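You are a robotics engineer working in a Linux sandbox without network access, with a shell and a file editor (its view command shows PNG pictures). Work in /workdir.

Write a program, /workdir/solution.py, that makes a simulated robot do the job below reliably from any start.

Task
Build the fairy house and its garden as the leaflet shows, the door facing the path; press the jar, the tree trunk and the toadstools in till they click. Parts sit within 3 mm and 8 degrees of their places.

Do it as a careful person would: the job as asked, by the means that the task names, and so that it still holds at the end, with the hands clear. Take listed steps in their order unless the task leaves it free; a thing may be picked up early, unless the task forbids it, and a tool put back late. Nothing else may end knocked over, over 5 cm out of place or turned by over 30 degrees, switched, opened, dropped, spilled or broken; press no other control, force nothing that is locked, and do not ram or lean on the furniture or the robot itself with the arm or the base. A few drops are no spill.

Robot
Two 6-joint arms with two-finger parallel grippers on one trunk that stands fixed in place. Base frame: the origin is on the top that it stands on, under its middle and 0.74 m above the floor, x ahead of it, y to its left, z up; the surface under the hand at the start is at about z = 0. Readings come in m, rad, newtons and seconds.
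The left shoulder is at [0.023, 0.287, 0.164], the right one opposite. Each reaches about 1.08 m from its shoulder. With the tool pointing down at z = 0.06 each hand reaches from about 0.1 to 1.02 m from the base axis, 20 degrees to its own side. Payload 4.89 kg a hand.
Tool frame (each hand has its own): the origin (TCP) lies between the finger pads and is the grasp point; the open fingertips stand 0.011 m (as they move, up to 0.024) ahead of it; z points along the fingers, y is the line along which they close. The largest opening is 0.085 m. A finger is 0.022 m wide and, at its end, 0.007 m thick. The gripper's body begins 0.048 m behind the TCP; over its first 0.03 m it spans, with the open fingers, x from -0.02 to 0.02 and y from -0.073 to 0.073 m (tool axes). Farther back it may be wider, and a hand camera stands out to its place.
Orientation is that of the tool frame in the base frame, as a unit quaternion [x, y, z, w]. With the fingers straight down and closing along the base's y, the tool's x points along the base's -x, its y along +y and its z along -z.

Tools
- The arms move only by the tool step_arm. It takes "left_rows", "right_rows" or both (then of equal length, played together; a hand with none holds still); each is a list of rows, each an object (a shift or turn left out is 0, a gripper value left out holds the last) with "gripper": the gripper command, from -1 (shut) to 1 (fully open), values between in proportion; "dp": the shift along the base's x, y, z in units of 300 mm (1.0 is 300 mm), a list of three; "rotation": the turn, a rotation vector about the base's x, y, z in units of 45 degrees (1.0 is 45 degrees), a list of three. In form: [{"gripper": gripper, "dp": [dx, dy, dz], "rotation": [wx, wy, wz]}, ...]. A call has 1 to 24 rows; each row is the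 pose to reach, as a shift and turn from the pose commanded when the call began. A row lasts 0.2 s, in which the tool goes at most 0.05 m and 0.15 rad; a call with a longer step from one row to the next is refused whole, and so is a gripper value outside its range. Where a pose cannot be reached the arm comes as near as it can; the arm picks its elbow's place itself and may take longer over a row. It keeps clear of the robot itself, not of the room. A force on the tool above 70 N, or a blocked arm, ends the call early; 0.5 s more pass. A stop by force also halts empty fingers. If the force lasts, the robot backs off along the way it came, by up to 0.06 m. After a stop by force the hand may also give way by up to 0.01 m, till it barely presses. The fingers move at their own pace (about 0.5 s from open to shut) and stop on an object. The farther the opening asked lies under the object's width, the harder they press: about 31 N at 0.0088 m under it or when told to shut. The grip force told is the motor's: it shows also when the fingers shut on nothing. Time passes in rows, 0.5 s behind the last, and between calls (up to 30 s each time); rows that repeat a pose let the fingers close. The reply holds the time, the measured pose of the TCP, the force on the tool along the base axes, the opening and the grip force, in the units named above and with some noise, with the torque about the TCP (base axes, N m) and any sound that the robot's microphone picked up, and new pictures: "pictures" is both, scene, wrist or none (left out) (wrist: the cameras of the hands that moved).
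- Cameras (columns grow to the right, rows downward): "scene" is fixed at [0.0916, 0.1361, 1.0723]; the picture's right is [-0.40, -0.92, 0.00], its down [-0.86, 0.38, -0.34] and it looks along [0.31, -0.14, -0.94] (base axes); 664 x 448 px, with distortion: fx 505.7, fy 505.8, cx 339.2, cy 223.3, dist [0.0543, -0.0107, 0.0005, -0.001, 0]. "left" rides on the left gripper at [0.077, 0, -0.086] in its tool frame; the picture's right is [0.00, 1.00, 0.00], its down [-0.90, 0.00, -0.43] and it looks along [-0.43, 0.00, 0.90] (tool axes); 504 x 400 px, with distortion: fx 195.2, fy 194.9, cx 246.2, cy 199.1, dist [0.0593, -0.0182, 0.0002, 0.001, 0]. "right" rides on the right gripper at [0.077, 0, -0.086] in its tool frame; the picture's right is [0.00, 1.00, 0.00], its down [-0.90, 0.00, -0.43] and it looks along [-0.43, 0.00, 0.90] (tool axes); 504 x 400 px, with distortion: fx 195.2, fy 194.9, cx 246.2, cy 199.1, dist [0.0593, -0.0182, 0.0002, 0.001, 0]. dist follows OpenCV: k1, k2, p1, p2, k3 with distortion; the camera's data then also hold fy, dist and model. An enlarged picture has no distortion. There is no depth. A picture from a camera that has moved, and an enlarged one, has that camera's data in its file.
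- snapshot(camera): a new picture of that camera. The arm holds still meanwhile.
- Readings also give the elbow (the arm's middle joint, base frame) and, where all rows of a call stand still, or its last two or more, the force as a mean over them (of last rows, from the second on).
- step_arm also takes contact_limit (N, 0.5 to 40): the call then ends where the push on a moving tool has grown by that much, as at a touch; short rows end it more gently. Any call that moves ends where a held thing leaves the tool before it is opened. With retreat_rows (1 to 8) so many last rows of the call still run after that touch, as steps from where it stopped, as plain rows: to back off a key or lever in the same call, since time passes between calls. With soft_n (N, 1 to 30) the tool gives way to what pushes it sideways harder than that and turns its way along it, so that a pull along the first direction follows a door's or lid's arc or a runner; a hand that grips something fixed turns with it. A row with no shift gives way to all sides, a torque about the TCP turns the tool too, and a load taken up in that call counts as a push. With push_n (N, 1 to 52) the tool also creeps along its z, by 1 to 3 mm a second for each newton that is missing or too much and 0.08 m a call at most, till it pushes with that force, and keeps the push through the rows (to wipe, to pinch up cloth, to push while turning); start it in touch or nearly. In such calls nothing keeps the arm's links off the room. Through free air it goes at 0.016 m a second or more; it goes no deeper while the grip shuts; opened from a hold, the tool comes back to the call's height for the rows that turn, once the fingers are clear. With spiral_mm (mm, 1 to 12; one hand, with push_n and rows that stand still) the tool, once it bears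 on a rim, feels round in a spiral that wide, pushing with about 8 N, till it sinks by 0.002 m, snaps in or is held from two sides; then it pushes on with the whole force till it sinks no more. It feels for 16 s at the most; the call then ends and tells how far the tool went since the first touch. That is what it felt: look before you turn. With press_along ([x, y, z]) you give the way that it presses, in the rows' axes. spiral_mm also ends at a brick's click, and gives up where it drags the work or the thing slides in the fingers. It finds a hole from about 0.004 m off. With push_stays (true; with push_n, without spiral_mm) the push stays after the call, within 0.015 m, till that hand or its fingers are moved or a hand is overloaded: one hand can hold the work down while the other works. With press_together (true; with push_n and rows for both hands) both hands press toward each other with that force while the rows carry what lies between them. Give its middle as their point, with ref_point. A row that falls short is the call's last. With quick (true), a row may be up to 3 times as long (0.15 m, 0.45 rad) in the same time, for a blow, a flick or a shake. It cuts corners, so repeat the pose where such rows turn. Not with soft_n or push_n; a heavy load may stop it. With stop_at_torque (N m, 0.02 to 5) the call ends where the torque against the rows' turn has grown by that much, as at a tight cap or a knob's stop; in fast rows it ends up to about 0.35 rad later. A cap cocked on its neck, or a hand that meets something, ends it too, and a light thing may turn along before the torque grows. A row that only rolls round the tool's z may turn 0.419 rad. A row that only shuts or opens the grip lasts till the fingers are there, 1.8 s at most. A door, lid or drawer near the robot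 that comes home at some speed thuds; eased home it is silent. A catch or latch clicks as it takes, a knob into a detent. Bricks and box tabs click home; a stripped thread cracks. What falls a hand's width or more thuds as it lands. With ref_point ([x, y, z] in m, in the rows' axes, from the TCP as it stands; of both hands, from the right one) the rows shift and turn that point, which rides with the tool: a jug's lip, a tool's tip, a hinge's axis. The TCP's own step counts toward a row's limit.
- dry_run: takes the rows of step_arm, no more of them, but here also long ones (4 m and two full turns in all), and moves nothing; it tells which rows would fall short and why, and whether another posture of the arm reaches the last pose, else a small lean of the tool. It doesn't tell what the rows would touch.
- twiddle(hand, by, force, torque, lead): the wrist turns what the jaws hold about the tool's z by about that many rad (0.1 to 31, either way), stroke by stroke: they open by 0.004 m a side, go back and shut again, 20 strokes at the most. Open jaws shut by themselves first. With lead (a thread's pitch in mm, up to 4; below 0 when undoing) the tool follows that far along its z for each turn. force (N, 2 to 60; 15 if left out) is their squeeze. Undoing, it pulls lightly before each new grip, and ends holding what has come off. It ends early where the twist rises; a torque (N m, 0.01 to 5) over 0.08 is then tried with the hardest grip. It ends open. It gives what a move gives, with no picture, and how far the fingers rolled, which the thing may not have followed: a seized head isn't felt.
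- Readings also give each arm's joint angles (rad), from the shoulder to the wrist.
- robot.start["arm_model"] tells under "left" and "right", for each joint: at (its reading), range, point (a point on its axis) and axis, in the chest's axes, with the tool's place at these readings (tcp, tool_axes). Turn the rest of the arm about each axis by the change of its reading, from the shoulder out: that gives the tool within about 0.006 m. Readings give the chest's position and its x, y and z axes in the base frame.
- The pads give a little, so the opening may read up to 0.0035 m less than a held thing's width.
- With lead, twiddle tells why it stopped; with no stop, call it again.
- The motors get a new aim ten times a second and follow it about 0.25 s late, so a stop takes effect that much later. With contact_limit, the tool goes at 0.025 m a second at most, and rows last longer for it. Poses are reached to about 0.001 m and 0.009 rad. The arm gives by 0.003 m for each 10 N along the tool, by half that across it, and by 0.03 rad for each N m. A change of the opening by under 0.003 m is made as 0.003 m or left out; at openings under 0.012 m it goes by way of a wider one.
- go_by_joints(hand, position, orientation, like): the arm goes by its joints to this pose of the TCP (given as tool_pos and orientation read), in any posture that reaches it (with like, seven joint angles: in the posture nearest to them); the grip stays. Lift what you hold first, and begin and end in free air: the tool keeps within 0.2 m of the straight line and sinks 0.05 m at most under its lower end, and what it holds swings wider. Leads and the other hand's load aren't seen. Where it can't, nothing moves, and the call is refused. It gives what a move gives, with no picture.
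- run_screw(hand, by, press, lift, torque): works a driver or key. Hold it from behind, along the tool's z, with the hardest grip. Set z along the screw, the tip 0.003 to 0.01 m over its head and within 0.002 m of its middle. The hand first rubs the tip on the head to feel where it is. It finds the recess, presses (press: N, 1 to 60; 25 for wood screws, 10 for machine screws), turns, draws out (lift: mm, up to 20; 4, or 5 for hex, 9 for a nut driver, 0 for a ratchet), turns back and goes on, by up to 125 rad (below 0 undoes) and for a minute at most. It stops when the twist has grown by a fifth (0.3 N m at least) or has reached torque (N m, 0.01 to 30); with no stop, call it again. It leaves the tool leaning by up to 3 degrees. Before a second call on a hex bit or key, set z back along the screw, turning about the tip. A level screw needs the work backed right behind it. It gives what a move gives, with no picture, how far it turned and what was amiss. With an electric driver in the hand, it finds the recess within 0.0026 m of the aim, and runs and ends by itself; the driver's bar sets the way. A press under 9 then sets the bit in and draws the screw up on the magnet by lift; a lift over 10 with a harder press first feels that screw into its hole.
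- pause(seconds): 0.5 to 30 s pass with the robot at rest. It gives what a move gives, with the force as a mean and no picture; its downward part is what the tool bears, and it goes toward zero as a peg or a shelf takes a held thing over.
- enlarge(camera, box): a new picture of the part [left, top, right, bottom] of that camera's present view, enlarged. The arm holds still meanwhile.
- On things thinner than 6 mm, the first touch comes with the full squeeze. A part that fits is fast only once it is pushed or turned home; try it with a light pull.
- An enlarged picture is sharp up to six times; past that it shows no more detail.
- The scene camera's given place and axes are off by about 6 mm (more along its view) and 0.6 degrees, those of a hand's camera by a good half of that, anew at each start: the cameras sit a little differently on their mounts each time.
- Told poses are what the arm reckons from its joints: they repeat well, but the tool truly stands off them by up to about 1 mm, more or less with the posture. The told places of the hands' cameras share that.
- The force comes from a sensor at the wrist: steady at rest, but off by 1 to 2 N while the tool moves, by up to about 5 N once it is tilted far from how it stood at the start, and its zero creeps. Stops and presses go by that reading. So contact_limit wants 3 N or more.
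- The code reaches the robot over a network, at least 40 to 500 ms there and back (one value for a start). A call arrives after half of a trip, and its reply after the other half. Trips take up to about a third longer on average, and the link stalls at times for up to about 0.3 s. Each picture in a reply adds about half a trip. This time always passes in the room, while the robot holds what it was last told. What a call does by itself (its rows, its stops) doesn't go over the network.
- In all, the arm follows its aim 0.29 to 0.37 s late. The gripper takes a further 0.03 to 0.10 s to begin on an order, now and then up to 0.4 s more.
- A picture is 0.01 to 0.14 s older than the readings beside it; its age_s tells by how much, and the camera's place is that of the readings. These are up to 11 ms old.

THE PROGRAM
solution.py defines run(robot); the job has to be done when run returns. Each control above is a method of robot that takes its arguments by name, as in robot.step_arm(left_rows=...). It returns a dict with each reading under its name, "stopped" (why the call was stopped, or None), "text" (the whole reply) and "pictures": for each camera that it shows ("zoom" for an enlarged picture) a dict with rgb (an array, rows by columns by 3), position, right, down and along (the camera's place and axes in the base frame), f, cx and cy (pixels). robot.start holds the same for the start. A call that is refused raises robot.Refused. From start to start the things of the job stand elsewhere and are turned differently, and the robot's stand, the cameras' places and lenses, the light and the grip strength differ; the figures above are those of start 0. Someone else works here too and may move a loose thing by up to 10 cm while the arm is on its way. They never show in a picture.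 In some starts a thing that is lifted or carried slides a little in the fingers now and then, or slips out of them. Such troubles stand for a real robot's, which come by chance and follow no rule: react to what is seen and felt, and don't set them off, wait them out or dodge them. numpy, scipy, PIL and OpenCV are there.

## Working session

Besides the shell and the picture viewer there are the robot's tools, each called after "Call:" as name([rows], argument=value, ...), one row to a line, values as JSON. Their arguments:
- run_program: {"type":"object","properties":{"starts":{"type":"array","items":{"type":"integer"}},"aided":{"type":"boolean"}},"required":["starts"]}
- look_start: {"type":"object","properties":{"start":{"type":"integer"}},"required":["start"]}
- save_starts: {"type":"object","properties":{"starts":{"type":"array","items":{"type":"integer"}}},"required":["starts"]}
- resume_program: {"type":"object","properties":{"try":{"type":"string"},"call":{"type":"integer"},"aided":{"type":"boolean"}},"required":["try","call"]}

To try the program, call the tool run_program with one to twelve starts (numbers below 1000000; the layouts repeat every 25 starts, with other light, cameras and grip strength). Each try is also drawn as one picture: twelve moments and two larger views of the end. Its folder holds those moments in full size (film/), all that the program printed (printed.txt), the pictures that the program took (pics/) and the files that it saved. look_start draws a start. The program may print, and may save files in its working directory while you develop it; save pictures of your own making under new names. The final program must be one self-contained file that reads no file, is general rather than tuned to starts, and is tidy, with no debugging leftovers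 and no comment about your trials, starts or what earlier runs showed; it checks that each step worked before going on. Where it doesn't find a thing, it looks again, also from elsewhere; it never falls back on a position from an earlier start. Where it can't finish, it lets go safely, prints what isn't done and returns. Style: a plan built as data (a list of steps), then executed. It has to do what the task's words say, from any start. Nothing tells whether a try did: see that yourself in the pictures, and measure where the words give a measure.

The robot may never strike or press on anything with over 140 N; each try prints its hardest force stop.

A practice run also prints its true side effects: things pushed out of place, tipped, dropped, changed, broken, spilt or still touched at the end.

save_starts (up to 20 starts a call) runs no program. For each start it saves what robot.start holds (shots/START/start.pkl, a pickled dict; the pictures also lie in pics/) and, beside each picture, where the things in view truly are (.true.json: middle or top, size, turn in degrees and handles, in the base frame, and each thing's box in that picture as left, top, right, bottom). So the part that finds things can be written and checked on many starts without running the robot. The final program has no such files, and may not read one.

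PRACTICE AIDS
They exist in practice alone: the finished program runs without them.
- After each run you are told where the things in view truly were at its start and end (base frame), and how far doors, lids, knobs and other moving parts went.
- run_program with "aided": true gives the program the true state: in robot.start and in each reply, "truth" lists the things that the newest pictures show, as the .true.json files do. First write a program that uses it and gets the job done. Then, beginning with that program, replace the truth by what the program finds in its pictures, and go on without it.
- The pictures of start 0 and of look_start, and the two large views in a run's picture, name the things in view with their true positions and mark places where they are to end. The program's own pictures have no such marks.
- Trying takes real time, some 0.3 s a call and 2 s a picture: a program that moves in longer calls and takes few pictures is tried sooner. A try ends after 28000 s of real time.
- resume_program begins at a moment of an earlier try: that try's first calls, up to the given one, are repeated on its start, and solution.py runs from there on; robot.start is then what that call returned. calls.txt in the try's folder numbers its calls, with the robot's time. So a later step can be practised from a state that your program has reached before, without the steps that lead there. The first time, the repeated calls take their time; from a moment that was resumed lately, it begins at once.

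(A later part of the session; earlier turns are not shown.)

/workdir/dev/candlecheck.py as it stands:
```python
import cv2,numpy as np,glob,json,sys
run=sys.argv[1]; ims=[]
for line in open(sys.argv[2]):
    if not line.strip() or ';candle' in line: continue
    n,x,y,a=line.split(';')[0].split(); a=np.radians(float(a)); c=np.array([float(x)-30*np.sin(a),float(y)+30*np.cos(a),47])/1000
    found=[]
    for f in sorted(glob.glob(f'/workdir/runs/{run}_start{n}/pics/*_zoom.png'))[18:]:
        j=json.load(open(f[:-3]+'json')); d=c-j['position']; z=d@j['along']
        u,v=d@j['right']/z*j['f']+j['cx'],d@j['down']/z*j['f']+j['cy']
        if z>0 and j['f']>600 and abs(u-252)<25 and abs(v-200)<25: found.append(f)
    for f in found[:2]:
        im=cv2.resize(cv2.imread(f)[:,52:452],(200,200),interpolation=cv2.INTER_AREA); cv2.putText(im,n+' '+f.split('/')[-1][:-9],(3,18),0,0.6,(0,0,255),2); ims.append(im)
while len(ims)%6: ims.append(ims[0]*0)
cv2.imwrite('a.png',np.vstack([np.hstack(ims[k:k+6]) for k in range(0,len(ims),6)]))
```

View /tmp/cand.png

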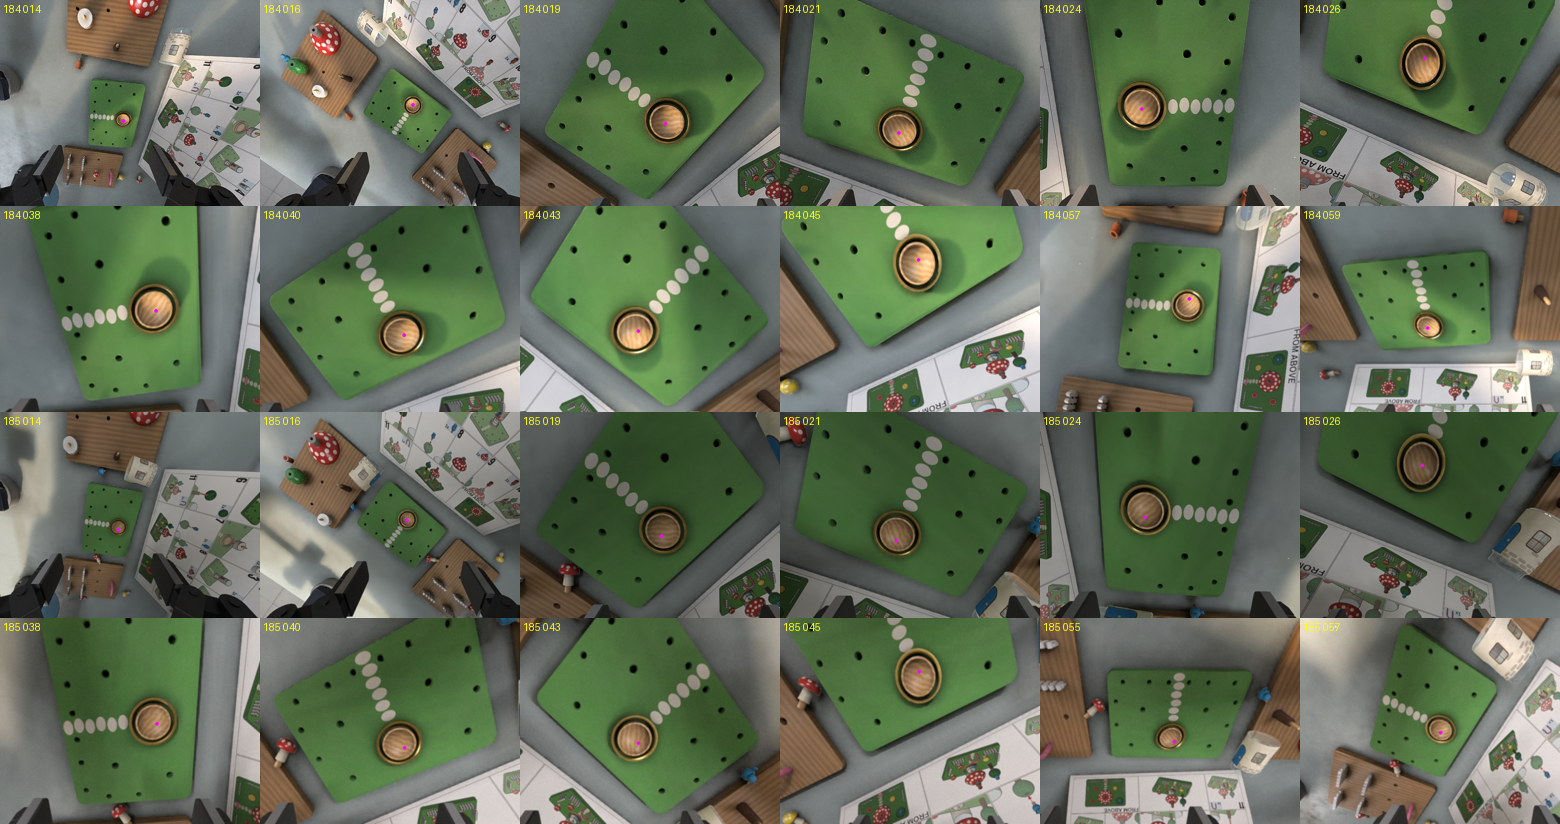

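```bash
cd /workdir && printf '184 365 -58 -86\n185 345 -50 -90\n' > /tmp/e.txt && python3 dev/candlecheck.py 041 /tmp/e.txt && mv a.png /tmp/cand2.png
```

```text
(no output)
```

View /tmp/cand2.png

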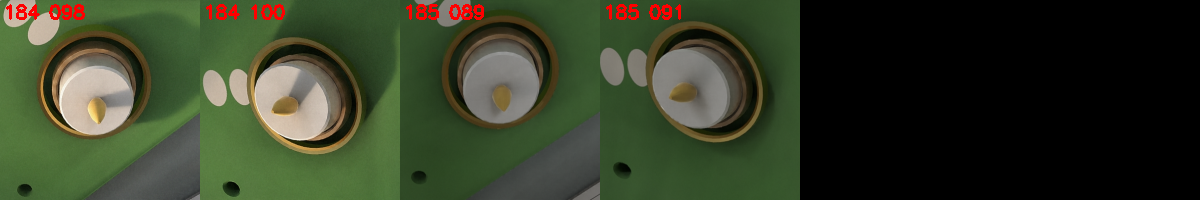

